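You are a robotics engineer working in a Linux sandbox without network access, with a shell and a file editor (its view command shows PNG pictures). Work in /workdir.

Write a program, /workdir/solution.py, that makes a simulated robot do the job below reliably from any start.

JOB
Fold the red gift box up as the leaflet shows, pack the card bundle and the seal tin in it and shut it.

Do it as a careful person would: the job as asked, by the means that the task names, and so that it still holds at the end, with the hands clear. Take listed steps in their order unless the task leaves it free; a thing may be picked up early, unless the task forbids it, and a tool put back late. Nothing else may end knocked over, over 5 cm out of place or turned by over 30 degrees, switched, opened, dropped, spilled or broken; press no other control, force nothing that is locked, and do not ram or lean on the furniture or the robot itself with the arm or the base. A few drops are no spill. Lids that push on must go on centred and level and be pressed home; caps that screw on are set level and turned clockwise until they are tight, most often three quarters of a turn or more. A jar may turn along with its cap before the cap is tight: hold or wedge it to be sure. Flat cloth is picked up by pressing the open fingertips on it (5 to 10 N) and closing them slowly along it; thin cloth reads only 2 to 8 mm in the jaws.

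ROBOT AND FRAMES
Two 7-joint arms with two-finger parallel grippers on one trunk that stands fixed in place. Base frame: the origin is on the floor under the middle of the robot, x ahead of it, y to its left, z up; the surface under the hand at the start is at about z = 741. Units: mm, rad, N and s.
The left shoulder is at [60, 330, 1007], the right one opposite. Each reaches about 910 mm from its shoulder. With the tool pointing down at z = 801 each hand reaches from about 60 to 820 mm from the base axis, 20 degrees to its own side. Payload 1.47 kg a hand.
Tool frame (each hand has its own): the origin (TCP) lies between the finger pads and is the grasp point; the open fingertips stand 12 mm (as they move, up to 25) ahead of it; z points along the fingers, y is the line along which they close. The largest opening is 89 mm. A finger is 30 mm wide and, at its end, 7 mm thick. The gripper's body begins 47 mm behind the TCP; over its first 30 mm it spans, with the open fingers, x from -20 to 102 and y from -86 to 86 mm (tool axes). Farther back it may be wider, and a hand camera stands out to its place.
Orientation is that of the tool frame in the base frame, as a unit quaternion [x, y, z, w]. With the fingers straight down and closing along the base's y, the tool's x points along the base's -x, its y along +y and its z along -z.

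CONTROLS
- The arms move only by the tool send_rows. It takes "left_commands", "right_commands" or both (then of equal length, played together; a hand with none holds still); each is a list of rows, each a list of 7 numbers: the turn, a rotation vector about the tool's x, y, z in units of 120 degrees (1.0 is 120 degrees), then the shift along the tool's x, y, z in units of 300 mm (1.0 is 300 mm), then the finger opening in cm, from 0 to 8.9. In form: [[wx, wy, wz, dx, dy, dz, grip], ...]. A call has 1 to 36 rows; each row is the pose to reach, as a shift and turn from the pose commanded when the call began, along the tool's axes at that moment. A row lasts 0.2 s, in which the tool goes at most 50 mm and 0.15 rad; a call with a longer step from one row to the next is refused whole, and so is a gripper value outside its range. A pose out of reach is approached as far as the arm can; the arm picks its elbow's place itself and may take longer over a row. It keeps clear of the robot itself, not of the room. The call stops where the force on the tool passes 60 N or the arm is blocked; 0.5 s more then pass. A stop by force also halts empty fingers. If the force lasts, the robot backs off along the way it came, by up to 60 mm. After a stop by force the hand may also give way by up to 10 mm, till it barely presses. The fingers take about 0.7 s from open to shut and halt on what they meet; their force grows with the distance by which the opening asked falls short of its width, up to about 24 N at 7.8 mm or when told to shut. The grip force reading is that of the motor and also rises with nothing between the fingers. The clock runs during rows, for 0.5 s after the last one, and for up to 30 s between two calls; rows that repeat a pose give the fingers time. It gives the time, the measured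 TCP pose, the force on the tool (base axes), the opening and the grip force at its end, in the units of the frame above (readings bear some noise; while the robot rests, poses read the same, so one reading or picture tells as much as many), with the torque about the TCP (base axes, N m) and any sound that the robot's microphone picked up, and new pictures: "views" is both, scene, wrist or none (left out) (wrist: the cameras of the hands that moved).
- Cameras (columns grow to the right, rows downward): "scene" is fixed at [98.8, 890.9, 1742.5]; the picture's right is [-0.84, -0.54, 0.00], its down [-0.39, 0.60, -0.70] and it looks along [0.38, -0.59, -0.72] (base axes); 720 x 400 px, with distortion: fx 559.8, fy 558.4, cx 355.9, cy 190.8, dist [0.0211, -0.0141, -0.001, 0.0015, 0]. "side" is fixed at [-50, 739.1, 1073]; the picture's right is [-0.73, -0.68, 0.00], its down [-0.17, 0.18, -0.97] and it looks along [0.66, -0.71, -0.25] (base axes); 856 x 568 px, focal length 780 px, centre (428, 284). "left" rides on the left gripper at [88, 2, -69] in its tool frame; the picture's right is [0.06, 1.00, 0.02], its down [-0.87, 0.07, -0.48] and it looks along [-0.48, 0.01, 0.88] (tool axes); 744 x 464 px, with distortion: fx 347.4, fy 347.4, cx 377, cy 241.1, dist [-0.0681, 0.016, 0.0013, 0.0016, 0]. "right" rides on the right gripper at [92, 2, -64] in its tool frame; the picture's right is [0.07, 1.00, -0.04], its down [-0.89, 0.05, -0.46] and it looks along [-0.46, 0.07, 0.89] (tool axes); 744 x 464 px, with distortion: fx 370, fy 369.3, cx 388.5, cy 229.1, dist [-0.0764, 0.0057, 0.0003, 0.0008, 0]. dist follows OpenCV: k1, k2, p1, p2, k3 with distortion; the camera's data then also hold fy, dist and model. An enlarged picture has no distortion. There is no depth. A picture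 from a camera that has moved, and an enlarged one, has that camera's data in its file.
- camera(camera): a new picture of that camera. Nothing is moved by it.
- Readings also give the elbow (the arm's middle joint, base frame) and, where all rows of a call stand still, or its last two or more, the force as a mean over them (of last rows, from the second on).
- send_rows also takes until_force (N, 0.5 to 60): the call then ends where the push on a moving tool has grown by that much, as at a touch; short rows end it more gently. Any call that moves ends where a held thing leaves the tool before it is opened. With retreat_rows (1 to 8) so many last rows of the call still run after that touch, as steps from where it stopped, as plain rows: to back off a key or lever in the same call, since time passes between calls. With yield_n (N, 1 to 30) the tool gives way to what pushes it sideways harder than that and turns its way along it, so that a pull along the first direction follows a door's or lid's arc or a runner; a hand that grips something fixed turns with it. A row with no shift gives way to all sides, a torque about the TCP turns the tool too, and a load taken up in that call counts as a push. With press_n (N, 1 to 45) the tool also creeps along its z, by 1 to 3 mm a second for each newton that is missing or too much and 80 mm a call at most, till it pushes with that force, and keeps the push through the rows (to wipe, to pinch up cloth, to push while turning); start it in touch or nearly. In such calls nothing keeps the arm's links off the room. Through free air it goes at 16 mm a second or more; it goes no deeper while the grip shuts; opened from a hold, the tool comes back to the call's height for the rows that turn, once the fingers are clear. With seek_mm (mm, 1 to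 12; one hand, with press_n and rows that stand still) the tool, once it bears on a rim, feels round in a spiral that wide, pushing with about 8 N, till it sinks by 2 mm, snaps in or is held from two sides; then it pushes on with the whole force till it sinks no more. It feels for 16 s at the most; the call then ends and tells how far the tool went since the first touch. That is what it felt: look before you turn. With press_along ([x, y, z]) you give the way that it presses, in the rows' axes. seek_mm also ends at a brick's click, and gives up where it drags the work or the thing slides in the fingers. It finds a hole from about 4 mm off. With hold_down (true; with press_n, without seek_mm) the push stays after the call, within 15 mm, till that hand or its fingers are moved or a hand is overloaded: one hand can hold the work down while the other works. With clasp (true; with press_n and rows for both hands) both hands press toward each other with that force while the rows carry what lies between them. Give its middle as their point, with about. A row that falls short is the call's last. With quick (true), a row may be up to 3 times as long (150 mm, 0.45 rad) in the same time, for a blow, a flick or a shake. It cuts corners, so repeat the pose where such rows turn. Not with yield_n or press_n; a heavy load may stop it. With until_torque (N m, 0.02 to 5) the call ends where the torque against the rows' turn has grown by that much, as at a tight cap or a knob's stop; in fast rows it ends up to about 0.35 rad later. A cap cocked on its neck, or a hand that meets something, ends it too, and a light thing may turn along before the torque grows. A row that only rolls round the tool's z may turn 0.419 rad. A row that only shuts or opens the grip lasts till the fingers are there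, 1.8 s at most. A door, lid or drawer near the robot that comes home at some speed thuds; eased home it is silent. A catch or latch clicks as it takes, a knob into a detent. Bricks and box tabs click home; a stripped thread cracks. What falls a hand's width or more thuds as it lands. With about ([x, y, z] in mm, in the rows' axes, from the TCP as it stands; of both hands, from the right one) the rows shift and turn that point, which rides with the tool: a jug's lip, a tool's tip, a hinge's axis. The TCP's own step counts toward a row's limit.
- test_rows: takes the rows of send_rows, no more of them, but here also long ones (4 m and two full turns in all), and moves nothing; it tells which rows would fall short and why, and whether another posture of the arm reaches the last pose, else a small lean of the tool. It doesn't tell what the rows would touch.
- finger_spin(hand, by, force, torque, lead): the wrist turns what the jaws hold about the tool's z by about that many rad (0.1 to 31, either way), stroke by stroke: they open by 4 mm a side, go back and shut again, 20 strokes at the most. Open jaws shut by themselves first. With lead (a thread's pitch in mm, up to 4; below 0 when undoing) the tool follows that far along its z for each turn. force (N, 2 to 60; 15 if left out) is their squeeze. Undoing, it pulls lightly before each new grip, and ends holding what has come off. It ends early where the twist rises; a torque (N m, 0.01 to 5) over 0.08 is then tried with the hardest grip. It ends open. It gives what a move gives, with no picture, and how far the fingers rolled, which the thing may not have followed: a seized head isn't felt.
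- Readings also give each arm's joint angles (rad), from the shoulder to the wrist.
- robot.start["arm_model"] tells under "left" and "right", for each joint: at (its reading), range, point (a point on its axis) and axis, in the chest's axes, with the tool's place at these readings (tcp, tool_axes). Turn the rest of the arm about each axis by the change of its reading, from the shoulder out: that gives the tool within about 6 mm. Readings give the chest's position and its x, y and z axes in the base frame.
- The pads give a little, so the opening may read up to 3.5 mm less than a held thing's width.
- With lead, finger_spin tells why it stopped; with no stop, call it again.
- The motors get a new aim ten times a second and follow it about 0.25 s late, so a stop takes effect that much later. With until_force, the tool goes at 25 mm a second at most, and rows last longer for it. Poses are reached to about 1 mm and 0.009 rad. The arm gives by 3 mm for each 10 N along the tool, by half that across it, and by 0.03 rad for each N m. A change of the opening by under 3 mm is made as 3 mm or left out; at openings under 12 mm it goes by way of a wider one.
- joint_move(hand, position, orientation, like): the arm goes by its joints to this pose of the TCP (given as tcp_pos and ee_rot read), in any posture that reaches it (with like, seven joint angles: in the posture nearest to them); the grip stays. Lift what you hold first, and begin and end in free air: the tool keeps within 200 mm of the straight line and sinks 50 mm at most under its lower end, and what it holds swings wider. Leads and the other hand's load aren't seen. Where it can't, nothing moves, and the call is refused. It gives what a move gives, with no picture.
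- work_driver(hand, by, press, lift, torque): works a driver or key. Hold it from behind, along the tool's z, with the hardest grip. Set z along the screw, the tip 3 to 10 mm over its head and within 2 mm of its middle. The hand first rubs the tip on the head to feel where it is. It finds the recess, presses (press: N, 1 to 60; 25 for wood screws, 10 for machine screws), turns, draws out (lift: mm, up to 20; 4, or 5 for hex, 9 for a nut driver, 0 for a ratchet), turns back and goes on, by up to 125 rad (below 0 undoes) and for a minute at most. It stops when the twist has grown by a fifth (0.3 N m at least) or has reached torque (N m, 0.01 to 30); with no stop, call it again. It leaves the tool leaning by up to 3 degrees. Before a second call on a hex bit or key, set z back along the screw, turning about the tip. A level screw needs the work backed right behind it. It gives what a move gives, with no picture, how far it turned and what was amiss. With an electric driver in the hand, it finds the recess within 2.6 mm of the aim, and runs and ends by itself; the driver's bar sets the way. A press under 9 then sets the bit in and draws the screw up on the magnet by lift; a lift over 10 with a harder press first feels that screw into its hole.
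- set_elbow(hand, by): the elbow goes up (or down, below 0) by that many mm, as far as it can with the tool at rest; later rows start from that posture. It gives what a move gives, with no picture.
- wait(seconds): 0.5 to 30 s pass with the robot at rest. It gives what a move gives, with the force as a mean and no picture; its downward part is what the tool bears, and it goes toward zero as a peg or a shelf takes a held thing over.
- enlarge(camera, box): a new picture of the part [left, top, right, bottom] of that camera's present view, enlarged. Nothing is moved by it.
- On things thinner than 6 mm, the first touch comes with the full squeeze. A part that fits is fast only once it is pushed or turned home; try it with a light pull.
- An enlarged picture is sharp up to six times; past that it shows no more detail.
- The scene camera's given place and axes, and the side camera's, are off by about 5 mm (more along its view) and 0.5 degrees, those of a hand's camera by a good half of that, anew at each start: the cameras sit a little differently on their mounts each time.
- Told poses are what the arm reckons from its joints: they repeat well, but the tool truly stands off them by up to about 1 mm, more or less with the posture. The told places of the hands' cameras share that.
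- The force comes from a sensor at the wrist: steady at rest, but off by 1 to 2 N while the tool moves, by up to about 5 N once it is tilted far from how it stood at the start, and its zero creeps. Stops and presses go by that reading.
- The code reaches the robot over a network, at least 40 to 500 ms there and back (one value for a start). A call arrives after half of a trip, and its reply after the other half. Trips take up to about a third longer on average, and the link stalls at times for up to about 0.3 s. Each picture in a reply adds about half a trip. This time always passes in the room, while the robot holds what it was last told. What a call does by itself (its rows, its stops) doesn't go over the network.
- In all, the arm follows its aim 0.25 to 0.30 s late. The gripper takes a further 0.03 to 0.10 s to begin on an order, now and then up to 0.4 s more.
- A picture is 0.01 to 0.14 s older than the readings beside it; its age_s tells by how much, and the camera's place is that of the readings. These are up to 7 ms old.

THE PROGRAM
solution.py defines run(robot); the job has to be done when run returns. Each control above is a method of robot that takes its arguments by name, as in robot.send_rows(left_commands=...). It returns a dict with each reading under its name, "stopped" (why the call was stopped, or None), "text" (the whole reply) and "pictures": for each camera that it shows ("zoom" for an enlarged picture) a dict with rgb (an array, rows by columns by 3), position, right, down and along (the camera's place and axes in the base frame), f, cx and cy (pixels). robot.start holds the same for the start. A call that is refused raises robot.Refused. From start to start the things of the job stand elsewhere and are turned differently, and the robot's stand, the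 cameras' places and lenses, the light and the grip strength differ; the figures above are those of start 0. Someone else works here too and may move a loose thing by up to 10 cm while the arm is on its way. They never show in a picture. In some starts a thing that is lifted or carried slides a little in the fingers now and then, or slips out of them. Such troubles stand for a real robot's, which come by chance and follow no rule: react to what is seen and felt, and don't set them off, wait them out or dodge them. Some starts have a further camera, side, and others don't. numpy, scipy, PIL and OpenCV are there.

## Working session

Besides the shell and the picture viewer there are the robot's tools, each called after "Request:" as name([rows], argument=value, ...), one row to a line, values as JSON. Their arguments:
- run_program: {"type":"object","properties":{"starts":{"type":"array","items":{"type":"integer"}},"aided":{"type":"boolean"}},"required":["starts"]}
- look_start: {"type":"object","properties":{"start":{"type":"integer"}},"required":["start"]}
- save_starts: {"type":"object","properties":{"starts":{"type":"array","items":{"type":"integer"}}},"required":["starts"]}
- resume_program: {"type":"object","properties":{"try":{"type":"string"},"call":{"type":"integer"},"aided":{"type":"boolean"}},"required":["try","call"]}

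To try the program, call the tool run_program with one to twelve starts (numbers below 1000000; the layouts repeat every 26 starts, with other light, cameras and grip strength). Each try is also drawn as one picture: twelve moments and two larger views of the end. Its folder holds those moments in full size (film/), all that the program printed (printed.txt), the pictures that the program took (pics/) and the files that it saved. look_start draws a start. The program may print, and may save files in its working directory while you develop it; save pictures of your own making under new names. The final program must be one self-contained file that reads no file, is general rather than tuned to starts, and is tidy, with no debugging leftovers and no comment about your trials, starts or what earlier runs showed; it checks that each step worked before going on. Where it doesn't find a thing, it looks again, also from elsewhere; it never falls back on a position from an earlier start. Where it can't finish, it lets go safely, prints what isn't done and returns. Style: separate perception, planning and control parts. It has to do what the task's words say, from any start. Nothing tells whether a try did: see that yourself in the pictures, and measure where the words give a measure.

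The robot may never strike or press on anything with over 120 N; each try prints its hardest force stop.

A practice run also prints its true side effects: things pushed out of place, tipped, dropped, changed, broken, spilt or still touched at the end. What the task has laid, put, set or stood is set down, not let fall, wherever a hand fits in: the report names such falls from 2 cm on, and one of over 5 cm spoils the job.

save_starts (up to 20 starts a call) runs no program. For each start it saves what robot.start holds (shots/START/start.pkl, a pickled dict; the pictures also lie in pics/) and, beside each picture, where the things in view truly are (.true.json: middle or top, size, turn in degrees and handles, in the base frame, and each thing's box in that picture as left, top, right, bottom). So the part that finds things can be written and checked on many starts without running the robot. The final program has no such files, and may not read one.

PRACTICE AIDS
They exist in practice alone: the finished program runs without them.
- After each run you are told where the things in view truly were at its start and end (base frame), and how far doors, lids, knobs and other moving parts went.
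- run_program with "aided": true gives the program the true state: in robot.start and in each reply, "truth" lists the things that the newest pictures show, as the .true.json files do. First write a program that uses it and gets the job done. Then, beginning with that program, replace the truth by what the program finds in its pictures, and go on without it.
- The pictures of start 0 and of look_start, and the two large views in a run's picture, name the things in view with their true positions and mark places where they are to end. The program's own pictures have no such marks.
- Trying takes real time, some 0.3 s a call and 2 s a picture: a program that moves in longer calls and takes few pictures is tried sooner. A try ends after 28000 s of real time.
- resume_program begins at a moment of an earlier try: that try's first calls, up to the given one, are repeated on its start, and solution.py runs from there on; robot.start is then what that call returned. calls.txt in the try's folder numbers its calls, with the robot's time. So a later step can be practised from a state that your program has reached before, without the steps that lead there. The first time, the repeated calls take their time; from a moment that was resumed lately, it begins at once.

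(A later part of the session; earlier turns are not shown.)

View /tmp/m.png

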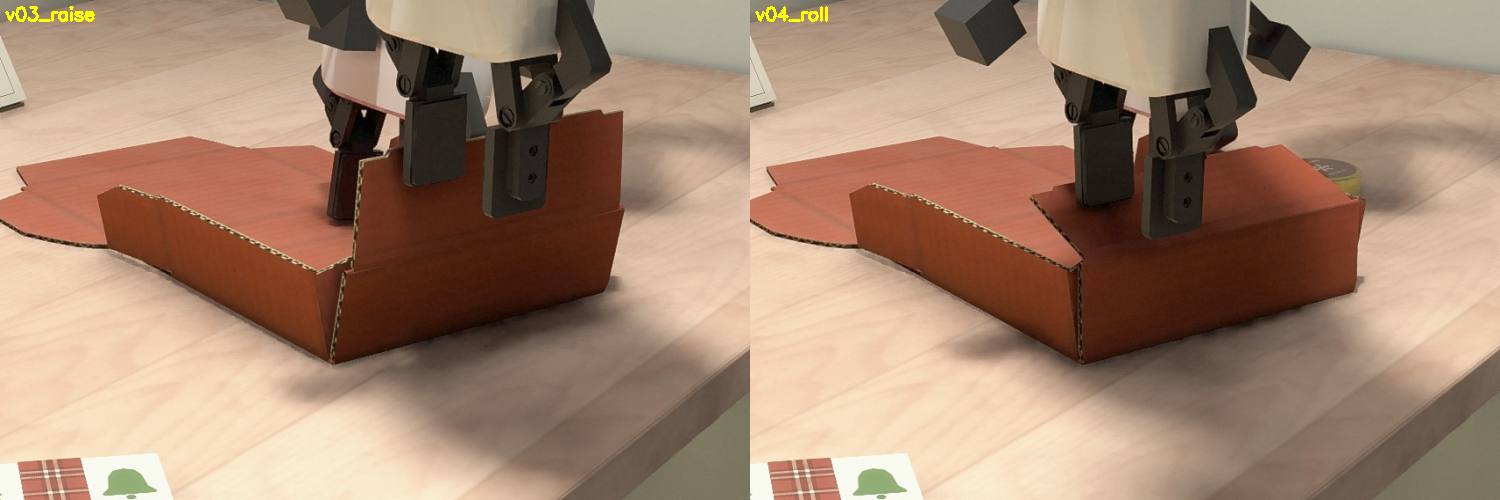

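```bash
cd /workdir; ls; ls dev; cat dev/lib0.py; cat dev/lib1.py
```

```text
dev
pics
runs
shots
solution.py
start0
e1.py
e2.py
e3.py
e4.py
e5.py
lib0.py
lib1.py
show.py
vis.py
import numpy as np, cv2
from scipy.spatial.transform import Rotation as Rot
np.set_printoptions(precision=1,suppress=True,linewidth=200)
HANDS=('left','right')
DOWN=np.diag([-1.,1.,-1.])
def rot(axis,deg):
    a=np.asarray(axis,float); return Rot.from_rotvec(a/np.linalg.norm(a)*np.radians(deg)).as_matrix()
X,Y,Z=np.eye(3)
class Arms:
    def __init__(s,robot):
        s.robot=robot; s.last=robot.start; s.cmd={}
        for h in HANDS: s.sync(h); 
    def meas(s,h):
        return np.array(s.last[h+'_tcp_pos'],float),Rot.from_quat(s.last[h+'_ee_rot']).as_matrix()
    def sync(s,h):
        g=s.cmd[h][2] if h in s.cmd else min(89,max(0,s.last[h+'_width']))
        s.cmd[h]=(*s.meas(h),g)
    def force(s,h): return np.array(s.last[h+'_contact_force'],float)
    def move(s,step=40,turn=0.14,views=None,**kw):
        paths={h:kw.pop(h) for h in HANDS if h in kw}
        paths={h:(p if isinstance(p,list) else [p]) for h,p in paths.items() if p is not None}
        n=max(len(p) for p in paths.values())
        cur=dict(s.cmd); dense={h:[] for h in paths}
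        for i in range(n):
            tg={}
            for h,p in paths.items():
                w=p[min(i,len(p)-1)]
                tg[h]=tuple(c if v is None else v for v,c in zip(w,cur[h]))
            k=1
            for h in paths:
                k=max(k,int(np.ceil(np.linalg.norm(np.array(tg[h][0])-cur[h][0])/step-1e-6)),int(np.ceil(Rot.from_matrix(cur[h][1].T@tg[h][1]).magnitude()/turn-1e-6)))
            for h in paths:
                rv=Rot.from_matrix(cur[h][1].T@tg[h][1]).as_rotvec()
                for j in range(1,k+1):
                    t=j/k
                    dense[h].append((cur[h][0]*(1-t)+t*np.array(tg[h][0],float),cur[h][1]@Rot.from_rotvec(rv*t).as_matrix(),tg[h][2]))
                cur[h]=dense[h][-1]
        N=len(next(iter(dense.values())))
        for a in range(0,N,36):
            args={}
            for h in paths:
                p0,R0,_=s.cmd[h]
                args[h+'_commands']=[[*(Rot.from_matrix(R0.T@R).as_rotvec()/np.radians(120)).tolist(),*(R0.T@(p-p0)/300).tolist(),float(g)/10] for p,R,g in dense[h][a:a+36]]
            if views and a+36>=N: args['views']=views
            s.last=s.robot.send_rows(**args,**kw)
            for h in paths: s.cmd[h]=dense[h][min(a+36,N)-1]
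            if s.last['stopped']:
                print('STOP',s.last['stopped'])
                for h in paths: s.sync(h)
                break
        return s.last
    def show(s,tag=''):
        print(tag,'t',s.last['clock'],*[f"| {h[0]} p{s.meas(h)[0]} e{s.meas(h)[0]-s.cmd[h][0]} r{np.degrees(Rot.from_matrix(s.meas(h)[1].T@s.cmd[h][1]).magnitude()):.1f} F{s.force(h)} w{s.last[h+'_width']}" for h in HANDS])
def truth(r):
    return {t['name'].replace('red gift box ',''):t for t in r.get('truth',[])}
def angles(r):
    T=truth(r)
    b=T.get('red gift box',{})
    return f"box {b.get('centre')} {b.get('yaw')} {b.get('tilt')} "+' '.join(f"{''.join(w[0] for w in n.split())}={t['now']:.0f}" for n,t in sorted(T.items()) if 'now' in t)
def zoom(robot,p,w=70,camera='side'):
    cam=robot.start['pictures'][camera] if camera in robot.start['pictures'] else CAMS[camera]
    d=p-cam['position']; u=cam['cx']+cam['f']*(d@cam['right'])/(d@cam['along']); v=cam['cy']+cam['f']*(d@cam['down'])/(d@cam['along'])
    H,W=cam['rgb'].shape[:2]; k=W/H
    u=np.clip(u,k*w+1,W-k*w-1); v=np.clip(v,w+1,H-w-1)
    return robot.enlarge(camera=camera,box=[int(u-k*w),int(v-w),int(u+k*w),int(v+w)])
def tiplen(g):
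    return 12.3+np.sqrt(55**2-(35.465-(89-g)/2)**2)-42.039
class Box:
    def __init__(s,r):
        T=truth(r); b=T['red gift box']; s.W,s.D=b['size'][:2]
        s.o=np.array([*b['centre'][:2],b['foot_top_z'][0]]); s.B=rot(Z,b['yaw']+90)
        if 'wall top' in T: s.H=np.linalg.norm(np.array(T['wall top']['pivot'])-T['front wall']['pivot'])
    def P(s,*p): return s.o+s.B@np.array(p if len(p)==3 else p[0],float)
    def pose(s,p,R,g,off=(0,0,0)):
        R=s.B@R
        return (s.P(p)-R@(np.array(off)+[0,0,tiplen(g)]),R,g)
def look(robot,tag,p=None,w=110):
    r=robot.camera(camera='side') if p is None else zoom(robot,p,w)
    print('##',tag,angles(r)); return r
SIGN={'left':1,'right':-1}; OTHER={'left':'right','right':'left'}
OUT={h:rot(Z,-90*SIGN[h])@DOWN for h in HANDS}
PX,PY=15.3,5.8
LOG=open('log.txt','w')
def log(*a): print(*a,file=LOG,flush=True)
def cs(a): return np.cos(np.radians(a)),np.sin(np.radians(a))
class Job:
    def __init__(s,robot,dims=None):
        s.robot=robot; s.A=Arms(robot); s.n=0
        r=robot.start if 'red gift box' in truth(robot.start) else robot.camera(camera='side')
        s.b=Box(r)
        if dims: s.b.H,s.b.o[2]=dims
        s.z0=s.b.o[2]
        global CAMS
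        CAMS=r['pictures']
        if 'side' not in CAMS: CAMS=robot.camera(camera='side')['pictures']
    def look(s,tag,p=(0,0,30),w=110,refit=True):
        r=zoom(s.robot,s.b.P(p),w); s.n+=1
        cv2.imwrite(f'v{s.n:02d}_{tag}.jpg',r['pictures']['zoom']['rgb'][:,:,::-1])
        log('##',s.n,tag,'t',s.A.last['clock'],angles(r))
        T=truth(r)
        if refit and 'red gift box' in T:
            s.b.o[:2]=T['red gift box']['centre'][:2]; s.b.B=rot(Z,T['red gift box']['yaw']+90)
        return T
    def at(s,h,p,g,off=(0,0,0),lean=0,pitch=0,yaw=0):
        T=s.b.B@rot(Z,yaw)@rot(Y,pitch)@rot(X,-SIGN[h]*lean)
        return (s.b.P(p)-T@(np.array(off,float)-Z*tiplen(g)),T@OUT[h],g)
    def tip(s,h):
        p,R=s.A.meas(h); return s.b.B.T@(p+R[:,2]*tiplen(s.A.last[h+'_width'])-s.b.o)
    def F(s,h): return s.b.B.T@s.A.force(h)
    def go(s,tag='',**kw):
        r=s.A.move(**kw)
        extra=[l for l in r['text'].split('\n') if not l.startswith(('left_','right_','clock','chest','left joints','right joints'))]
        log(tag,*[f"| {h[0]} {s.tip(h)} F{s.F(h)} w{r[h+'_width']}" for h in HANDS],*extra)
        return r
    def one(s,h,path,tag='',**kw): return s.go(tag,**{h:path},**kw)
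    def ready(s):
        s.go('ready',**{h:[(np.array([400,SIGN[h]*220,1000.]),rot(Z,SIGN[h]*a)@DOWN,60) for a in (0,90,180,270)] for h in HANDS},turn=0.14)
    def press(s,h,xy,g=60,force=20,z=3,lean=8,above=70,**kw):
        off=(0,SIGN[h]*PX,0)
        p=s.at(h,(xy[0],xy[1]+off[1],z),g,off,lean,**kw)
        to=np.array([60,330*SIGN[h],0])-p[0]; to[2]=0; to/=np.linalg.norm(to)
        s.one(h,[(p[0]+Z*above,p[1],g),(p[0]+Z*10,p[1],g),(p[0]+Z*3,p[1],g),p,(p[0]+(0.35*to-Z)*force/1.7,p[1],g),(None,None,g)],'press',step=30)
        s.held=p
    def up(s,h,z=80,y=None,g=None):
        p,R=s.A.meas(h); g0=s.A.cmd[h][2]
        if abs(s.A.force(h)[2])>4: s.one(h,[(p,R,g0),(p+Z*4,R,g0),(p+Z*8,R,g0)],'off')
        q=p.copy(); q[2]=s.z0+25+z; s.one(h,[(q,R,g0)],'up',step=30)
        if s.A.last['stopped']: s.one(h,[(q,R,g0)],'up',step=30)
        if np.linalg.norm(s.A.meas(h)[0]-s.A.cmd[h][0])>2: s.A.sync(h)
        if y is not None: s.one(h,s.at(h,(0,SIGN[h]*y,z),g0 if g is None else g,lean=8),'up')
    def edger(s,h,out):
        if abs(out[0])>.5: return dict(g=70,off=out*35,pitch=3.5*out[0])
        return dict(g=0,off=-out*PX)
    def lift(s,h,hinge,out,r0,push,top=42):
        hinge=np.array(hinge,float); out=np.array(out,float); kw=s.edger(h,out)
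        def arc(a,r,z=0): c,n=cs(a); return s.at(h,hinge+out*(r*c+n)+Z*(1.1+r*n-c+z),**kw)
        for attempt in range(3):
            pre=push/1.6
            s.one(h,[arc(0,r0+7,z) for z in (60,10,3,0)],'down')
            s.one(h,[arc(0,r0-pre)]*2,'pre',step=2)
            a0=0
            for a in (4,20,top):
                s.one(h,[arc(t,r0-pre) for t in np.linspace(a0,a,5)]+[(None,None,kw['g'])],f'a{a}')
                c,n=cs(a); f=s.F(h)@(out*c+Z*n); a0=a
                if f<2: break
                pre+=np.clip((push-f)/1.8,-2,3)
            s.one(h,[arc(a*.6,r0-pre*.7),arc(a*.4,r0),arc(a*.4,r0+8)],'rel',step=6)
            if f>2: return
        assert False
    def pushup(s,h,hinge,out,r0,top=90,depth=8):
        hinge=np.array(hinge,float); out=np.array(out,float); kw=s.edger(h,out)
        def edge(a,e): c,n=cs(a); return s.at(h,hinge+out*(r0*c+1.5*n+e)+Z*max(1,1.5+r0*n-depth),**kw)
        return [edge(0,8)]+[edge(a,-1.5*cs(a)[0]) for a in np.linspace(0,top,10)]
    def over(s,h,hinge,out,r0,top,hold,lean=8):
        hinge=np.array(hinge,float); out=np.array(out,float); kw=s.edger(h,out)
        def face(a,r): c,n=cs(a); return s.at(h,hinge+out*(r*c+1.5*n)+Z*(1.5+r*n-1.5*c),**kw)
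        s.one(h,s.pushup(h,hinge,out,r0,80)+[face(a,r0-10) for a in np.linspace(90,top,8)]+[(None,None,kw['g'])]*2,'over',step=10)
        s.A.last=s.robot.wait(seconds=hold)
        s.look('over',hinge+Z*20,refit=False)
        s.one(h,[face(a,r0-10) for a in np.linspace(top,70,8)]+[face(70,r0+25)],'rel')
    def side(s,h,top=150,hold=8):
        b=s.b; k=SIGN[h]
        s.lift(h,(0,k*b.W/2,0),k*Y,b.H-1.5,12)
        s.over(h,(0,k*b.W/2,0),k*Y,b.H-1.5,top,hold)
    def swing(s,h,x0,e,y,r,push,top):
        k=SIGN[h]; off=(-e*PY,-k*PX,0); pre=push/1.6
        def arc(a,dy,z=0): c,n=cs(a); return s.at(h,(x0+e*(r*c+n),k*(y+dy),1.1+r*n-c+z),0,off)
        s.one(h,[arc(0,8,z) for z in (70,10,3,0)],'down')
        s.one(h,[arc(0,-pre)]*2,'pre',step=2); a0=0
        for a in (3,20,50,top):
            s.one(h,[arc(t,-pre) for t in np.linspace(a0,a,8)]+[(None,None,0)],f'a{a}')
            f=s.F(h)[1]*k; a0=a
            pre+=np.clip((push-f)/1.8,-2,3)
        s.one(h,[arc(t,-pre) for t in np.linspace(top,top*.55,6)]+[arc(top*.55,10)],'rel')
    def front(s,h):
        b=s.b; y=SIGN[h]*48; x0=-b.D/2; H=b.H
        s.swing(h,x0,-1,b.W/2-6.4,2*H-12,7,92); T=s.look('swung',refit=False)
        assert T['front wall']['now']>25
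        s.up(OTHER[h],20); s.press(OTHER[h],(x0+H+85,-y),40,20,above=20); s.look('held')
        g=44; off=(g/2+PY,0,0)
        def P(x,z): return s.at(h,(x,y,z),g,off)
        r=2*H+6
        path=[s.at(h,(x0-150,y*2.2,60),g),P(x0-118,35)]+[P(x0-r*cs(a)[0]-9.5,r*cs(a)[1]-11) for a in range(25,86,10)]
        s.one(h,path+[path[-1]],'raise'); s.look('raise',refit=False)
        path=[]
        for a in range(95,181,10):
            c,n=cs(a); e=1.5+max(0,7.4*n+8*c)
            path.append(P(x0-38*c-e*n,H+6+38*n-e*c))
        s.one(h,path+[path[-1]],'roll'); T=s.look('roll',refit=False)
        assert T['inner wall']['now']>25
        def Q(z,g,x=x0-2.5): return s.at(h,(x,y,z),g,(-g/2,0,0))
        s.one(h,[P(x0+37,H-8),Q(H-12,33),Q(14,33),Q(14,33)],'down',step=4); s.look('down',refit=False)
        s.one(h,[Q(14,g) for g in (29,25,21,17,13,13,13)],'13'); s.look('13',refit=False)
        s.one(h,[s.at(h,(x0+3.3,y,14),0)]*6,'pinch'); s.look('pinch',refit=False)
        s.one(h,[s.at(h,(x0+3.3,y,14),30)]*4+[s.at(h,(x0+3.3,y,70),30)],'open')
    def ear(s,h,e,top=150):
        b=s.b; k=SIGN[h]; g=0; x0=e*(b.D/2-3.3); r=36
        def pt(a,z=9):
            c,n=cs(a); N=np.array([e*n,k*c,0]); u=np.array([e*c,-k*n,0])
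            P=np.array([x0,k*b.W/2,z])+r*u+N*(1.5+max(PX*abs(c)+PY*abs(n),8*abs(c)+13.2*abs(n)))
            return s.at(h,P,g,lean=3)
        s.one(h,[pt(-35,70),pt(-35)]+[pt(a) for a in np.linspace(-10,top,14)]+[pt(top)]*6,'ear')
        s.one(h,[pt(a) for a in np.linspace(top,50,8)]+[pt(50,70)],'rel')
```

```bash
cd /workdir; cat dev/e4.py; echo ------; cat dev/e5.py; echo -----; cat dev/show.py; echo ----; cat dev/vis.py; ls tries* 2>/dev/null | head -30
```

```text
def run(robot):
    J=Job(robot); b=J.b; A=J.A
    J.ready()
    J.press('right',(20,0),80,16,lean=0)
    p,R,g=A.cmd['right']; o=np.array([450,30,b.o[2]]); T=b.B.T
    m=A.meas('right')[0]
    J.one('right',(o+T@(m-b.o)+p-m,T@R,g),'slide',step=6,turn=0.03)
    J.up('right'); J.look('slid')
    for h in HANDS:
        o=OTHER[h]
        J.up(h,y=150,g=0)
        J.press(o,(0,-SIGN[h]*48),60,28)
        J.side(h,hold=10 if h=='left' else 30); J.look('side')
    for h in HANDS[::-1]:
        o=OTHER[h]
        if h=='left':
            J.up(h,y=150,g=0); J.press(o,(10,-SIGN[h]*48),60,28)
        J.ear(h,-1,145); J.look('ear')
    J.front('left'); J.look('front')
    for h in HANDS:
        o=OTHER[h]
        if h=='right':
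            J.up(h,y=150,g=0); J.press(o,(-10,-SIGN[h]*48),40,12)
        J.ear(h,1,150); J.look('ear')
    J.up('left')
------
def run(robot):
    J=Job(robot,(48,741)); b=J.b; A=J.A
    J.front('left'); T=J.look('front')
    assert T['front wall']['now']>80
    for h in HANDS:
        o=OTHER[h]
        if h=='right':
            J.up(h,y=150,g=0); J.press(o,(-10,-SIGN[h]*48),40,12)
        J.ear(h,1,157); J.look('ear')
    J.up('left')
-----
import sys,glob,cv2,numpy as np,os
d=sorted(glob.glob('/workdir/runs/*'))[-1] if len(sys.argv)<2 or sys.argv[1]=='-' else glob.glob(f'/workdir/runs/{sys.argv[1]}*')[0]
print(d); os.system('date')
for f in glob.glob(d+'/**/log.txt',recursive=True): print(''.join(l for l in open(f) if not l.startswith(('up','off','rel','down','ready')) or 'reach' in l or 'force' in l))
fs=sorted(glob.glob(d+'/**/v*.jpg',recursive=True))
if len(sys.argv)>2: fs=[f for f in fs if int(os.path.basename(f)[1:3]) in eval(sys.argv[2])]
ims=[]
n=2 if len(fs)<=4 else 3
for f in fs:
    i=cv2.resize(cv2.imread(f),(1500//n,1000//n),interpolation=cv2.INTER_AREA); i=(255*(i/255.)**0.75).astype('uint8'); cv2.putText(i,os.path.basename(f)[:-4],(5,20),0,.6,(0,255,255),2); ims.append(i)
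while len(ims)%n: ims.append(ims[0]*0)
if ims: cv2.imwrite('/tmp/m.png',np.vstack([np.hstack(ims[k:k+n]) for k in range(0,len(ims),n)]))
----
import json,numpy as np,cv2,glob
def load(path):
    c=json.load(open(path.replace('.png','.json'))); 
    c={k:(np.array(v) if isinstance(v,list) else v) for k,v in c.items()}
    c['rgb']=cv2.imread(path)[:,:,::-1].copy(); return c
def project(c,P):
    d=np.asarray(P,float)-c['position']; z=d@c['along']; x=d@c['right']/z; y=d@c['down']/z
    if c.get('dist') is not None:
        k1,k2,p1,p2,k3=c['dist']; r=x*x+y*y; g=1+k1*r+k2*r*r+k3*r**3
        x,y=x*g+2*p1*x*y+p2*(r+2*x*x),y*g+p1*(r+2*y*y)+2*p2*x*y
    return np.stack([c['cx']+c['f']*x,c['cy']+c.get('fy',c['f'])*y],-1)
def rect(c,o,ex,ey,xr,yr,s):
    xs=np.arange(xr[0],xr[1],1/s); ys=np.arange(yr[1],yr[0],-1/s)
    P=o+xs[None,:,None]*ex+ys[:,None,None]*ey
    uv=project(c,P).astype(np.float32)
    return cv2.remap(c['rgb'],uv[...,0]-0.5,uv[...,1]-0.5,cv2.INTER_CUBIC)
```

```bash
cd /workdir; ls runs; python dev/show.py - ; ls start0/pics; ls pics | head
```

```text
002_start0
003_start0
004_start0
005_start0
006_start0
007_start0
008_start0
009_start0
010_start0
011_start0
012_start0
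013_start0
014_start0
015_start0
016_start0
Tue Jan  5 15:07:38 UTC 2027
/workdir/runs/016_start0
pre | l [-159.6   95.4    0.8] F[-0.9  9.   4.3] w0.0 | r [ 10.6 -48.7   4.5] F[-3.1 -2.2 26. ] w63.2
a3 | l [-160.1   94.6    2.5] F[ 1.   5.  -0.7] w0.0 | r [ 10.6 -48.8   4.4] F[-3.1 -2.6 26.2] w63.2
a20 | l [-157.1   93.6   26.4] F[-1.6  4.3 -1.4] w0.0 | r [ 10.5 -49.1   4.4] F[-2.9 -2.9 26.2] w63.2
a50 | l [-133.6   93.5   63.3] F[-4.8  8.1  1.6] w0.0 | r [ 10.7 -49.5   4.3] F[-2.8 -4.7 27.3] w63.5
a92 | l [-74.   94.3  86.2] F[-1.9  8.7  5.1] w0.0 | r [ 10.9 -49.6   4.3] F[-2.9 -4.9 27.1] w63.5
## 1 swung t 151.8 box [459.0, 20.0, 743.0] -105.0 0 bw=0 fw=39 iw=1 lbe=-7 lfe=78 llw=0 ls=80 l=-0 rbe=-10 rfe=77 rlw=0 rs=80 wt=1
press | l [-129.4  106.9   64.7] F[ 0.2 -0.2  0. ] w0.0 | r [ 62.7 -47.9   4.7] F[-1.8 -1.4 17.8] w41.2
## 2 held t 157.1 box [457.0, 18.0, 743.0] -105.0 0 bw=0 fw=39 iw=1 lbe=-7 lfe=78 llw=0 ls=80 l=0 rbe=-10 rfe=77 rlw=0 rs=80 wt=1
raise | l [-116.3   48.1   89.5] F[-0.6 -0.4  0. ] w44.0 | r [ 62.9 -45.5   4.7] F[-2.  -1.5 17.9] w41.5
## 3 raise t 160.5 box [458.0, 18.0, 743.0] -105.0 0 bw=0 fw=80 iw=4 lbe=-7 lfe=87 llw=0 ls=78 l=0 rbe=-10 rfe=87 rlw=0 rs=78 wt=5
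roll | l [-56.2  47.6  62.9] F[0.5 0.1 6.1] w44.8 | r [ 63.  -45.4   4.7] F[-1.7 -1.3 17.7] w41.5
## 4 roll t 163.4 box [458.0, 18.0, 743.0] -105.0 0 bw=0 fw=93 iw=14 lbe=-7 lfe=107 llw=0 ls=80 l=0 rbe=-10 rfe=107 rlw=0 rs=80 wt=55

000_left.json
000_left.png
000_right.json
000_right.png
000_scene.json
000_scene.png
000_side.json
000_side.png
```

View /tmp/m.png

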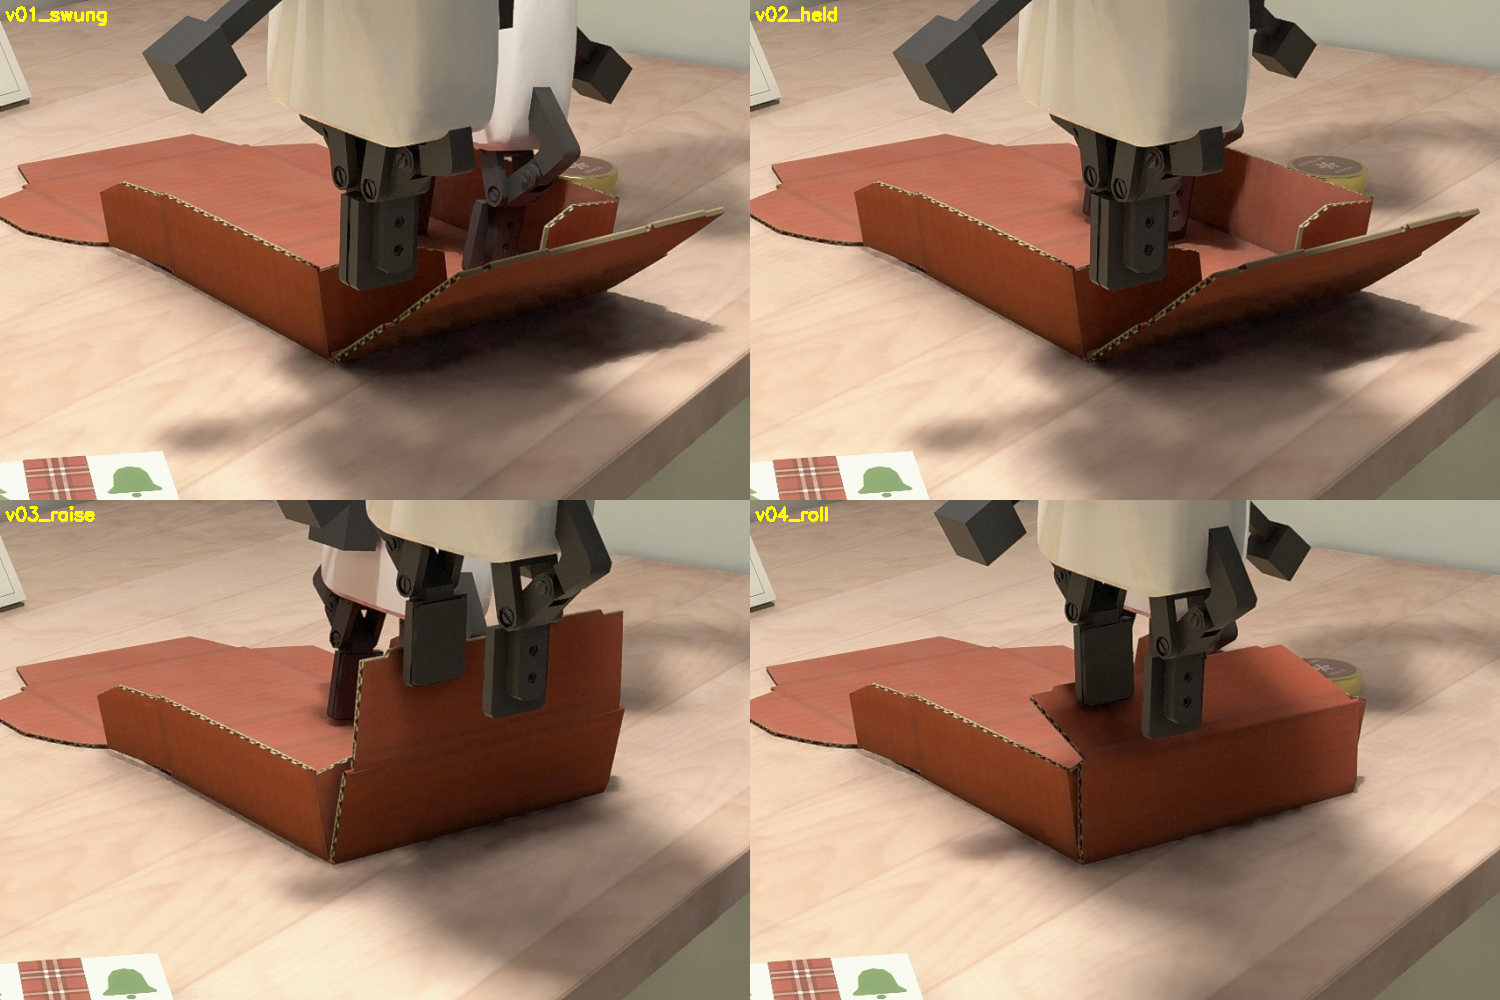

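View /workdir/start0/pics/000_side.png

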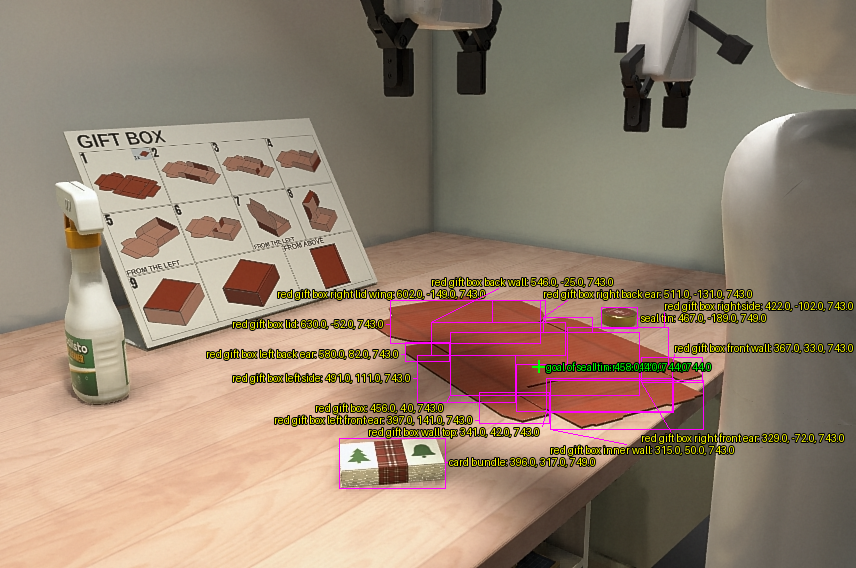

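```bash
cd /workdir/dev; sed -i "s/assert T\['inner wall'\]\['now'\]>25/assert T['inner wall']['now']+T['wall top']['now']>45/" lib1.py; cat lib0.py lib1.py e5.py > ../solution.py; cat ../runs/016_start0/calls.txt | tail -30
```

```text
31 108.7 s wait
32 108.9 s enlarge
33 112.2 s send_rows
34 112.3 s enlarge
35 118.0 s send_rows
36 120.7 s send_rows
37 120.8 s enlarge
38 122.0 s send_rows
39 124.1 s send_rows
40 127.2 s send_rows
41 132.9 s send_rows
42 135.5 s send_rows
43 135.7 s camera
44 137.6 s send_rows
45 139.9 s send_rows
46 142.4 s send_rows
47 144.8 s send_rows
48 147.3 s send_rows
49 149.7 s send_rows
50 151.8 s send_rows
51 151.9 s enlarge
52 153.2 s send_rows
53 154.2 s send_rows
54 155.0 s send_rows
55 157.1 s send_rows
56 157.2 s enlarge
57 160.5 s send_rows
58 160.6 s enlarge
59 163.4 s send_rows
60 163.5 s enlarge
```

Request:
resume_program(try="011_start0", call=42, aided=true)

```text
start 0: the program crashed; ended at 175 s after 26 calls; force stops 0; side effects: gift box is still touched; gift box back is still touched; picture: runs/017_start0/film.png
truly, at the start (base frame, mm): red gift box middle [456.0, 4.0, 743.0], turned -108.0 degrees; card bundle middle [396.0, 317.0, 749.0], turned -128.0 degrees; red gift box inside top [458.0, 4.0, 744.0], turned -108.0 degrees; seal tin middle [467.0, -189.0, 749.0], turned -96.0 degrees; red gift box right side middle [422.0, -102.0, 743.0], turned to 0.0 degrees (shut 90.0, open 0.0); red gift box right back ear middle [511.0, -131.0, 743.0], turned to 0.0 degrees (shut 90.0, open 0.0); red gift box right front ear middle [329.0, -72.0, 743.0], turned to -0.0 degrees (shut 90.0, open 0.0); red gift box right lid wing middle [602.0, -149.0, 743.0], turned to 0.0 degrees (shut 90.0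, open 0.0); red gift box left front ear middle [397.0, 141.0, 743.0], turned to -0.0 degrees (shut 90.0, open 0.0); red gift box back wall middle [546.0, -25.0, 743.0], turned to -0.0 degrees (shut 90.0, open 0.0); red gift box left side middle [491.0, 111.0, 743.0], turned to 0.0 degrees (shut 90.0, open 0.0); red gift box front wall middle [367.0, 33.0, 743.0], turned to -0.0 degrees (shut 90.0, open 0.0); red gift box wall top middle [341.0, 42.0, 743.0], turned to -0.0 degrees (shut 90.0, open 0.0); red gift box lid middle [630.0, -52.0, 743.0], turned to 0.0 degrees (shut 90.0, open 0.0); red gift box left back ear middle [580.0, 82.0, 743.0], turned to 0.0 degrees (shut 90.0, open 0.0); red gift box inner wall middle [315.0, 50.0, 743.0], turned to 0.0 degrees (shut 90.0, open 0.0)
truly, at the end (base frame, mm): red gift box middle [457.0, 17.0, 743.0], turned -104.0 degrees; card bundle middle [396.0, 317.0, 749.0], turned -128.0 degrees; seal tin middle [467.0, -189.0, 749.0], turned -96.0 degrees; red gift box right back ear middle [524.0, -97.0, 766.0], turned to -9.5 degrees (shut 90.0, open 0.0); red gift box inner wall middle [378.0, 37.0, 801.0], turned to 33.0 degrees (shut 90.0, open 0.0); red gift box back wall middle [548.0, -6.0, 743.0], turned to 0.0 degrees (shut 90.0, open 0.0); red gift box left front ear middle [403.0, 92.0, 769.0], turned to 83.1 degrees (shut 90.0, open 0.0); red gift box right side middle [435.0, -69.0, 767.0], turned to 85.9 degrees (shut 90.0, open 0.0); red gift box wall top middle [360.0, 42.0, 782.0], turned to 56.6 degrees (shut 90.0, open 0.0); red gift box front wall middle [374.0, 39.0, 761.0], turned to 49.8 degrees (shut 90.0, open 0.0); red gift box left side middle [479.0, 105.0, 767.0], turned to 84.9 degrees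 (shut 90.0, open 0.0); red gift box right front ear middle [375.0, -22.0, 769.0], turned to 84.0 degrees (shut 90.0, open 0.0); red gift box lid middle [634.0, -28.0, 743.0], turned to 0.0 degrees (shut 90.0, open 0.0); red gift box right lid wing middle [611.0, -126.0, 743.0], turned to 0.0 degrees (shut 90.0, open 0.0); red gift box left back ear middle [570.0, 85.0, 766.0], turned to -7.3 degrees (shut 90.0, open 0.0); red gift box left lid wing middle [662.0, 69.0, 743.0], turned to 0.0 degrees (shut 90.0, open 0.0)
truly, parts that move: red gift box right side turns from 90 (shut) to 0 (open) degrees: 0 at the start, 0 to 90.3 on the way, 85.9 at the end; red gift box right back ear turns from 90 (shut) to 0 (open) degrees: 0 at the start, -9.6 to 0 on the way, -9.5 at the end; red gift box right front ear turns from 90 (shut) to 0 (open) degrees: -0 at the start, -0 to 106.9 on the way, 84 at the end; red gift box right lid wing turns from 90 (shut) to 0 (open) degrees: 0 at the start, 0 to 0 on the way, 0 at the end; red gift box left front ear turns from 90 (shut) to 0 (open) degrees: -0 at the start, -0 to 107.1 on the way, 83.1 at the end; red gift box back wall turns from 90 (shut) to 0 (open) degrees: -0 at the start, -0 to -0 on the way, 0 at the end; red gift box left side turns from 90 (shut) to 0 (open) degrees: 0 at the start, 0 to 90.3 on the way, 84.9 at the end; red gift box front wall turns from 90 (shut) to 0 (open) degrees: -0 at the start, -0 to 92.7 on the way, 49.8 at the end
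STOP stopped in row 1 (right hand): the held thing left the tool; the commanded pose is now the measured one
Traceback (most recent call last):
  File "solution.py", line 207, in run
    assert T['front wall']['now']>80
           ^^^^^^^^^^^^^^^^^^^^^^^^^
AssertionError
```

```bash
cd /workdir; python dev/show.py - "range(4,13)"
```

```text
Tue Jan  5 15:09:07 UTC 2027
/workdir/runs/017_start0
pre | l [-159.6   95.4    0.8] F[-0.9  9.   4.3] w0.0 | r [ 10.6 -48.7   4.5] F[-3.1 -2.2 26. ] w63.2
a3 | l [-160.1   94.6    2.5] F[ 1.   5.  -0.7] w0.0 | r [ 10.6 -48.8   4.4] F[-3.1 -2.6 26.2] w63.2
a20 | l [-157.1   93.6   26.4] F[-1.6  4.3 -1.4] w0.0 | r [ 10.5 -49.1   4.4] F[-2.9 -2.9 26.2] w63.2
a50 | l [-133.6   93.5   63.3] F[-4.8  8.1  1.6] w0.0 | r [ 10.7 -49.5   4.3] F[-2.8 -4.7 27.3] w63.5
a92 | l [-74.   94.3  86.2] F[-1.9  8.7  5.1] w0.0 | r [ 10.9 -49.6   4.3] F[-2.9 -4.9 27.1] w63.5
## 1 swung t 151.8 box [459.0, 20.0, 743.0] -105.0 0 bw=0 fw=39 iw=1 lbe=-7 lfe=78 llw=0 ls=80 l=-0 rbe=-10 rfe=77 rlw=0 rs=80 wt=1
press | l [-129.4  106.9   64.7] F[ 0.2 -0.2  0. ] w0.0 | r [ 62.7 -47.9   4.7] F[-1.8 -1.4 17.8] w41.2
## 2 held t 157.1 box [457.0, 18.0, 743.0] -105.0 0 bw=0 fw=39 iw=1 lbe=-7 lfe=78 llw=0 ls=80 l=0 rbe=-10 rfe=77 rlw=0 rs=80 wt=1
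raise | l [-116.3   48.1   89.5] F[-0.6 -0.4  0. ] w44.0 | r [ 62.9 -45.5   4.7] F[-2.  -1.5 17.9] w41.5
## 3 raise t 160.5 box [458.0, 18.0, 743.0] -105.0 0 bw=0 fw=80 iw=4 lbe=-7 lfe=87 llw=0 ls=78 l=0 rbe=-10 rfe=87 rlw=0 rs=78 wt=5
roll | l [-56.2  47.6  62.9] F[0.5 0.1 6.1] w44.8 | r [ 63.  -45.4   4.7] F[-1.7 -1.3 17.7] w41.5
## 4 roll t 163.4 box [458.0, 18.0, 743.0] -105.0 0 bw=0 fw=93 iw=14 lbe=-7 lfe=107 llw=0 ls=80 l=0 rbe=-10 rfe=107 rlw=0 rs=80 wt=55
## 5 down t 167.0 box [458.0, 18.0, 743.0] -105.0 0 bw=-0 fw=90 iw=51 lbe=-7 lfe=90 llw=0 ls=90 l=0 rbe=-10 rfe=90 rlw=0 rs=90 wt=98
13 | l [-60.1  47.5  23.8] F[-3.4  2.4 18.2] w21.2 | r [ 63.  -45.4   4.7] F[-1.3 -1.2 17.6] w41.2
## 6 13 t 169.4 box [458.0, 18.0, 743.0] -105.0 0 bw=-0 fw=90 iw=60 lbe=-7 lfe=90 llw=0 ls=90 l=0 rbe=-10 rfe=90 rlw=0 rs=90 wt=98
pinch | l [-60.5  47.5  23.4] F[-3.8  3.2 20.2] w19.5 | r [ 63.  -45.4   4.7] F[-1.5 -1.2 17.4] w41.2
## 7 pinch t 171.4 box [458.0, 18.0, 743.0] -105.0 0 bw=-0 fw=90 iw=60 lbe=-7 lfe=90 llw=0 ls=90 l=0 rbe=-10 rfe=90 rlw=0 rs=90 wt=98
open | l [-66.8  48.2  69.4] F[-0.3 -0.5  0.1] w30.0 | r [ 62.8 -45.4   4.7] F[-2.  -0.6 17.3] w41.5
## 8 front t 174.5 box [457.0, 17.0, 743.0] -104.0 0 bw=0 fw=50 iw=33 lbe=-7 lfe=83 llw=0 ls=85 l=0 rbe=-10 rfe=84 rlw=0 rs=86 wt=57
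```

View /tmp/m.png

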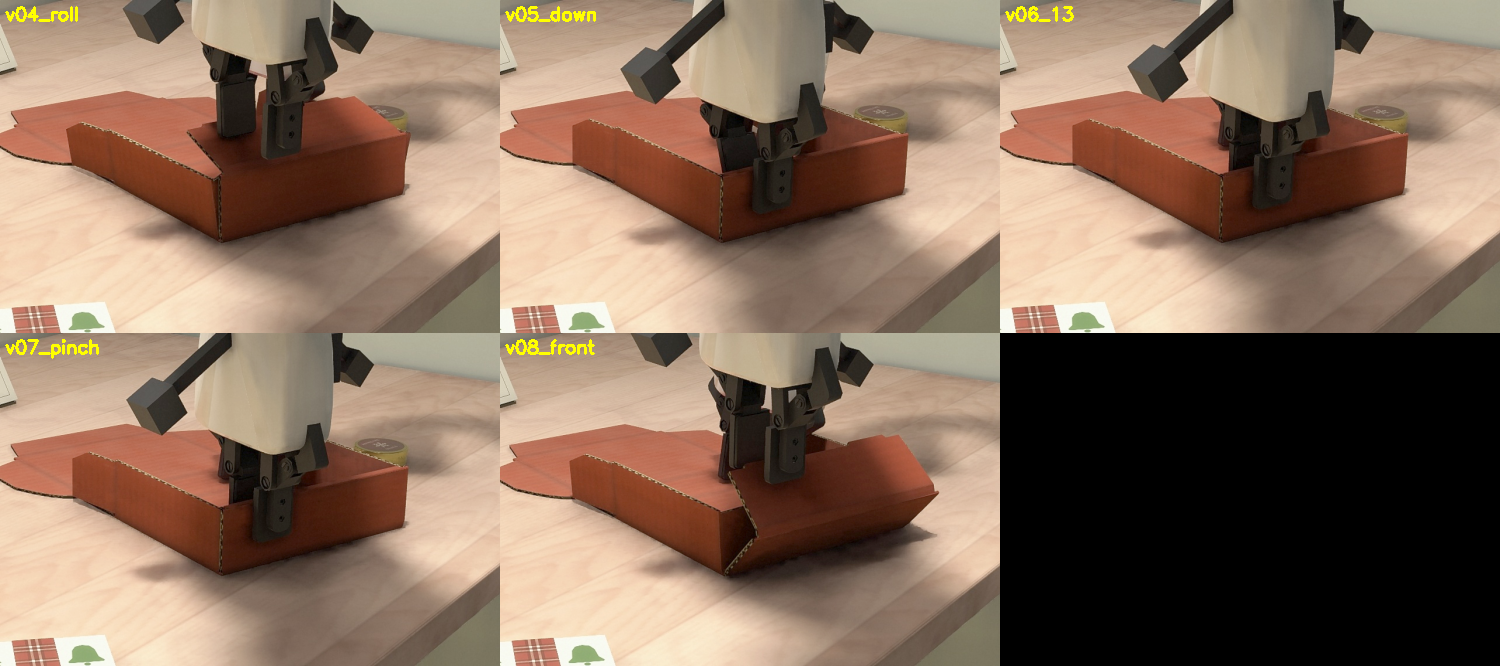

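```bash
cd /workdir; find runs/017_start0 -name log.txt | xargs tail -12; tail -14 runs/017_start0/calls.txt; find runs/017_start0 -name 'v07*'
```

```text
raise | l [-116.3   48.1   89.5] F[-0.6 -0.4  0. ] w44.0 | r [ 62.9 -45.5   4.7] F[-2.  -1.5 17.9] w41.5
## 3 raise t 160.5 box [458.0, 18.0, 743.0] -105.0 0 bw=0 fw=80 iw=4 lbe=-7 lfe=87 llw=0 ls=78 l=0 rbe=-10 rfe=87 rlw=0 rs=78 wt=5
roll | l [-56.2  47.6  62.9] F[0.5 0.1 6.1] w44.8 | r [ 63.  -45.4   4.7] F[-1.7 -1.3 17.7] w41.5
## 4 roll t 163.4 box [458.0, 18.0, 743.0] -105.0 0 bw=0 fw=93 iw=14 lbe=-7 lfe=107 llw=0 ls=80 l=0 rbe=-10 rfe=107 rlw=0 rs=80 wt=55
down | l [-54.   47.4  20.3] F[-5.6  2.5 14.3] w36.8 | r [ 62.9 -45.4   4.7] F[-1.6 -1.5 17.2] w41.2
## 5 down t 167.0 box [458.0, 18.0, 743.0] -105.0 0 bw=-0 fw=90 iw=51 lbe=-7 lfe=90 llw=0 ls=90 l=0 rbe=-10 rfe=90 rlw=0 rs=90 wt=98
13 | l [-60.1  47.5  23.8] F[-3.4  2.4 18.2] w21.2 | r [ 63.  -45.4   4.7] F[-1.3 -1.2 17.6] w41.2
## 6 13 t 169.4 box [458.0, 18.0, 743.0] -105.0 0 bw=-0 fw=90 iw=60 lbe=-7 lfe=90 llw=0 ls=90 l=0 rbe=-10 rfe=90 rlw=0 rs=90 wt=98
pinch | l [-60.5  47.5  23.4] F[-3.8  3.2 20.2] w19.5 | r [ 63.  -45.4   4.7] F[-1.5 -1.2 17.4] w41.2
## 7 pinch t 171.4 box [458.0, 18.0, 743.0] -105.0 0 bw=-0 fw=90 iw=60 lbe=-7 lfe=90 llw=0 ls=90 l=0 rbe=-10 rfe=90 rlw=0 rs=90 wt=98
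open | l [-66.8  48.2  69.4] F[-0.3 -0.5  0.1] w30.0 | r [ 62.8 -45.4   4.7] F[-2.  -0.6 17.3] w41.5
## 8 front t 174.5 box [457.0, 17.0, 743.0] -104.0 0 bw=0 fw=50 iw=33 lbe=-7 lfe=83 llw=0 ls=85 l=0 rbe=-10 rfe=84 rlw=0 rs=86 wt=57
55 157.1 s send_rows
56 157.2 s enlarge
57 160.5 s send_rows
58 160.6 s enlarge
59 163.4 s send_rows
60 163.5 s enlarge
61 167.0 s send_rows
62 167.2 s enlarge
63 169.4 s send_rows
64 169.5 s enlarge
65 171.4 s send_rows
66 171.5 s enlarge
67 174.5 s send_rows
68 174.6 s enlarge
runs/017_start0/v07_pinch.jpg
```

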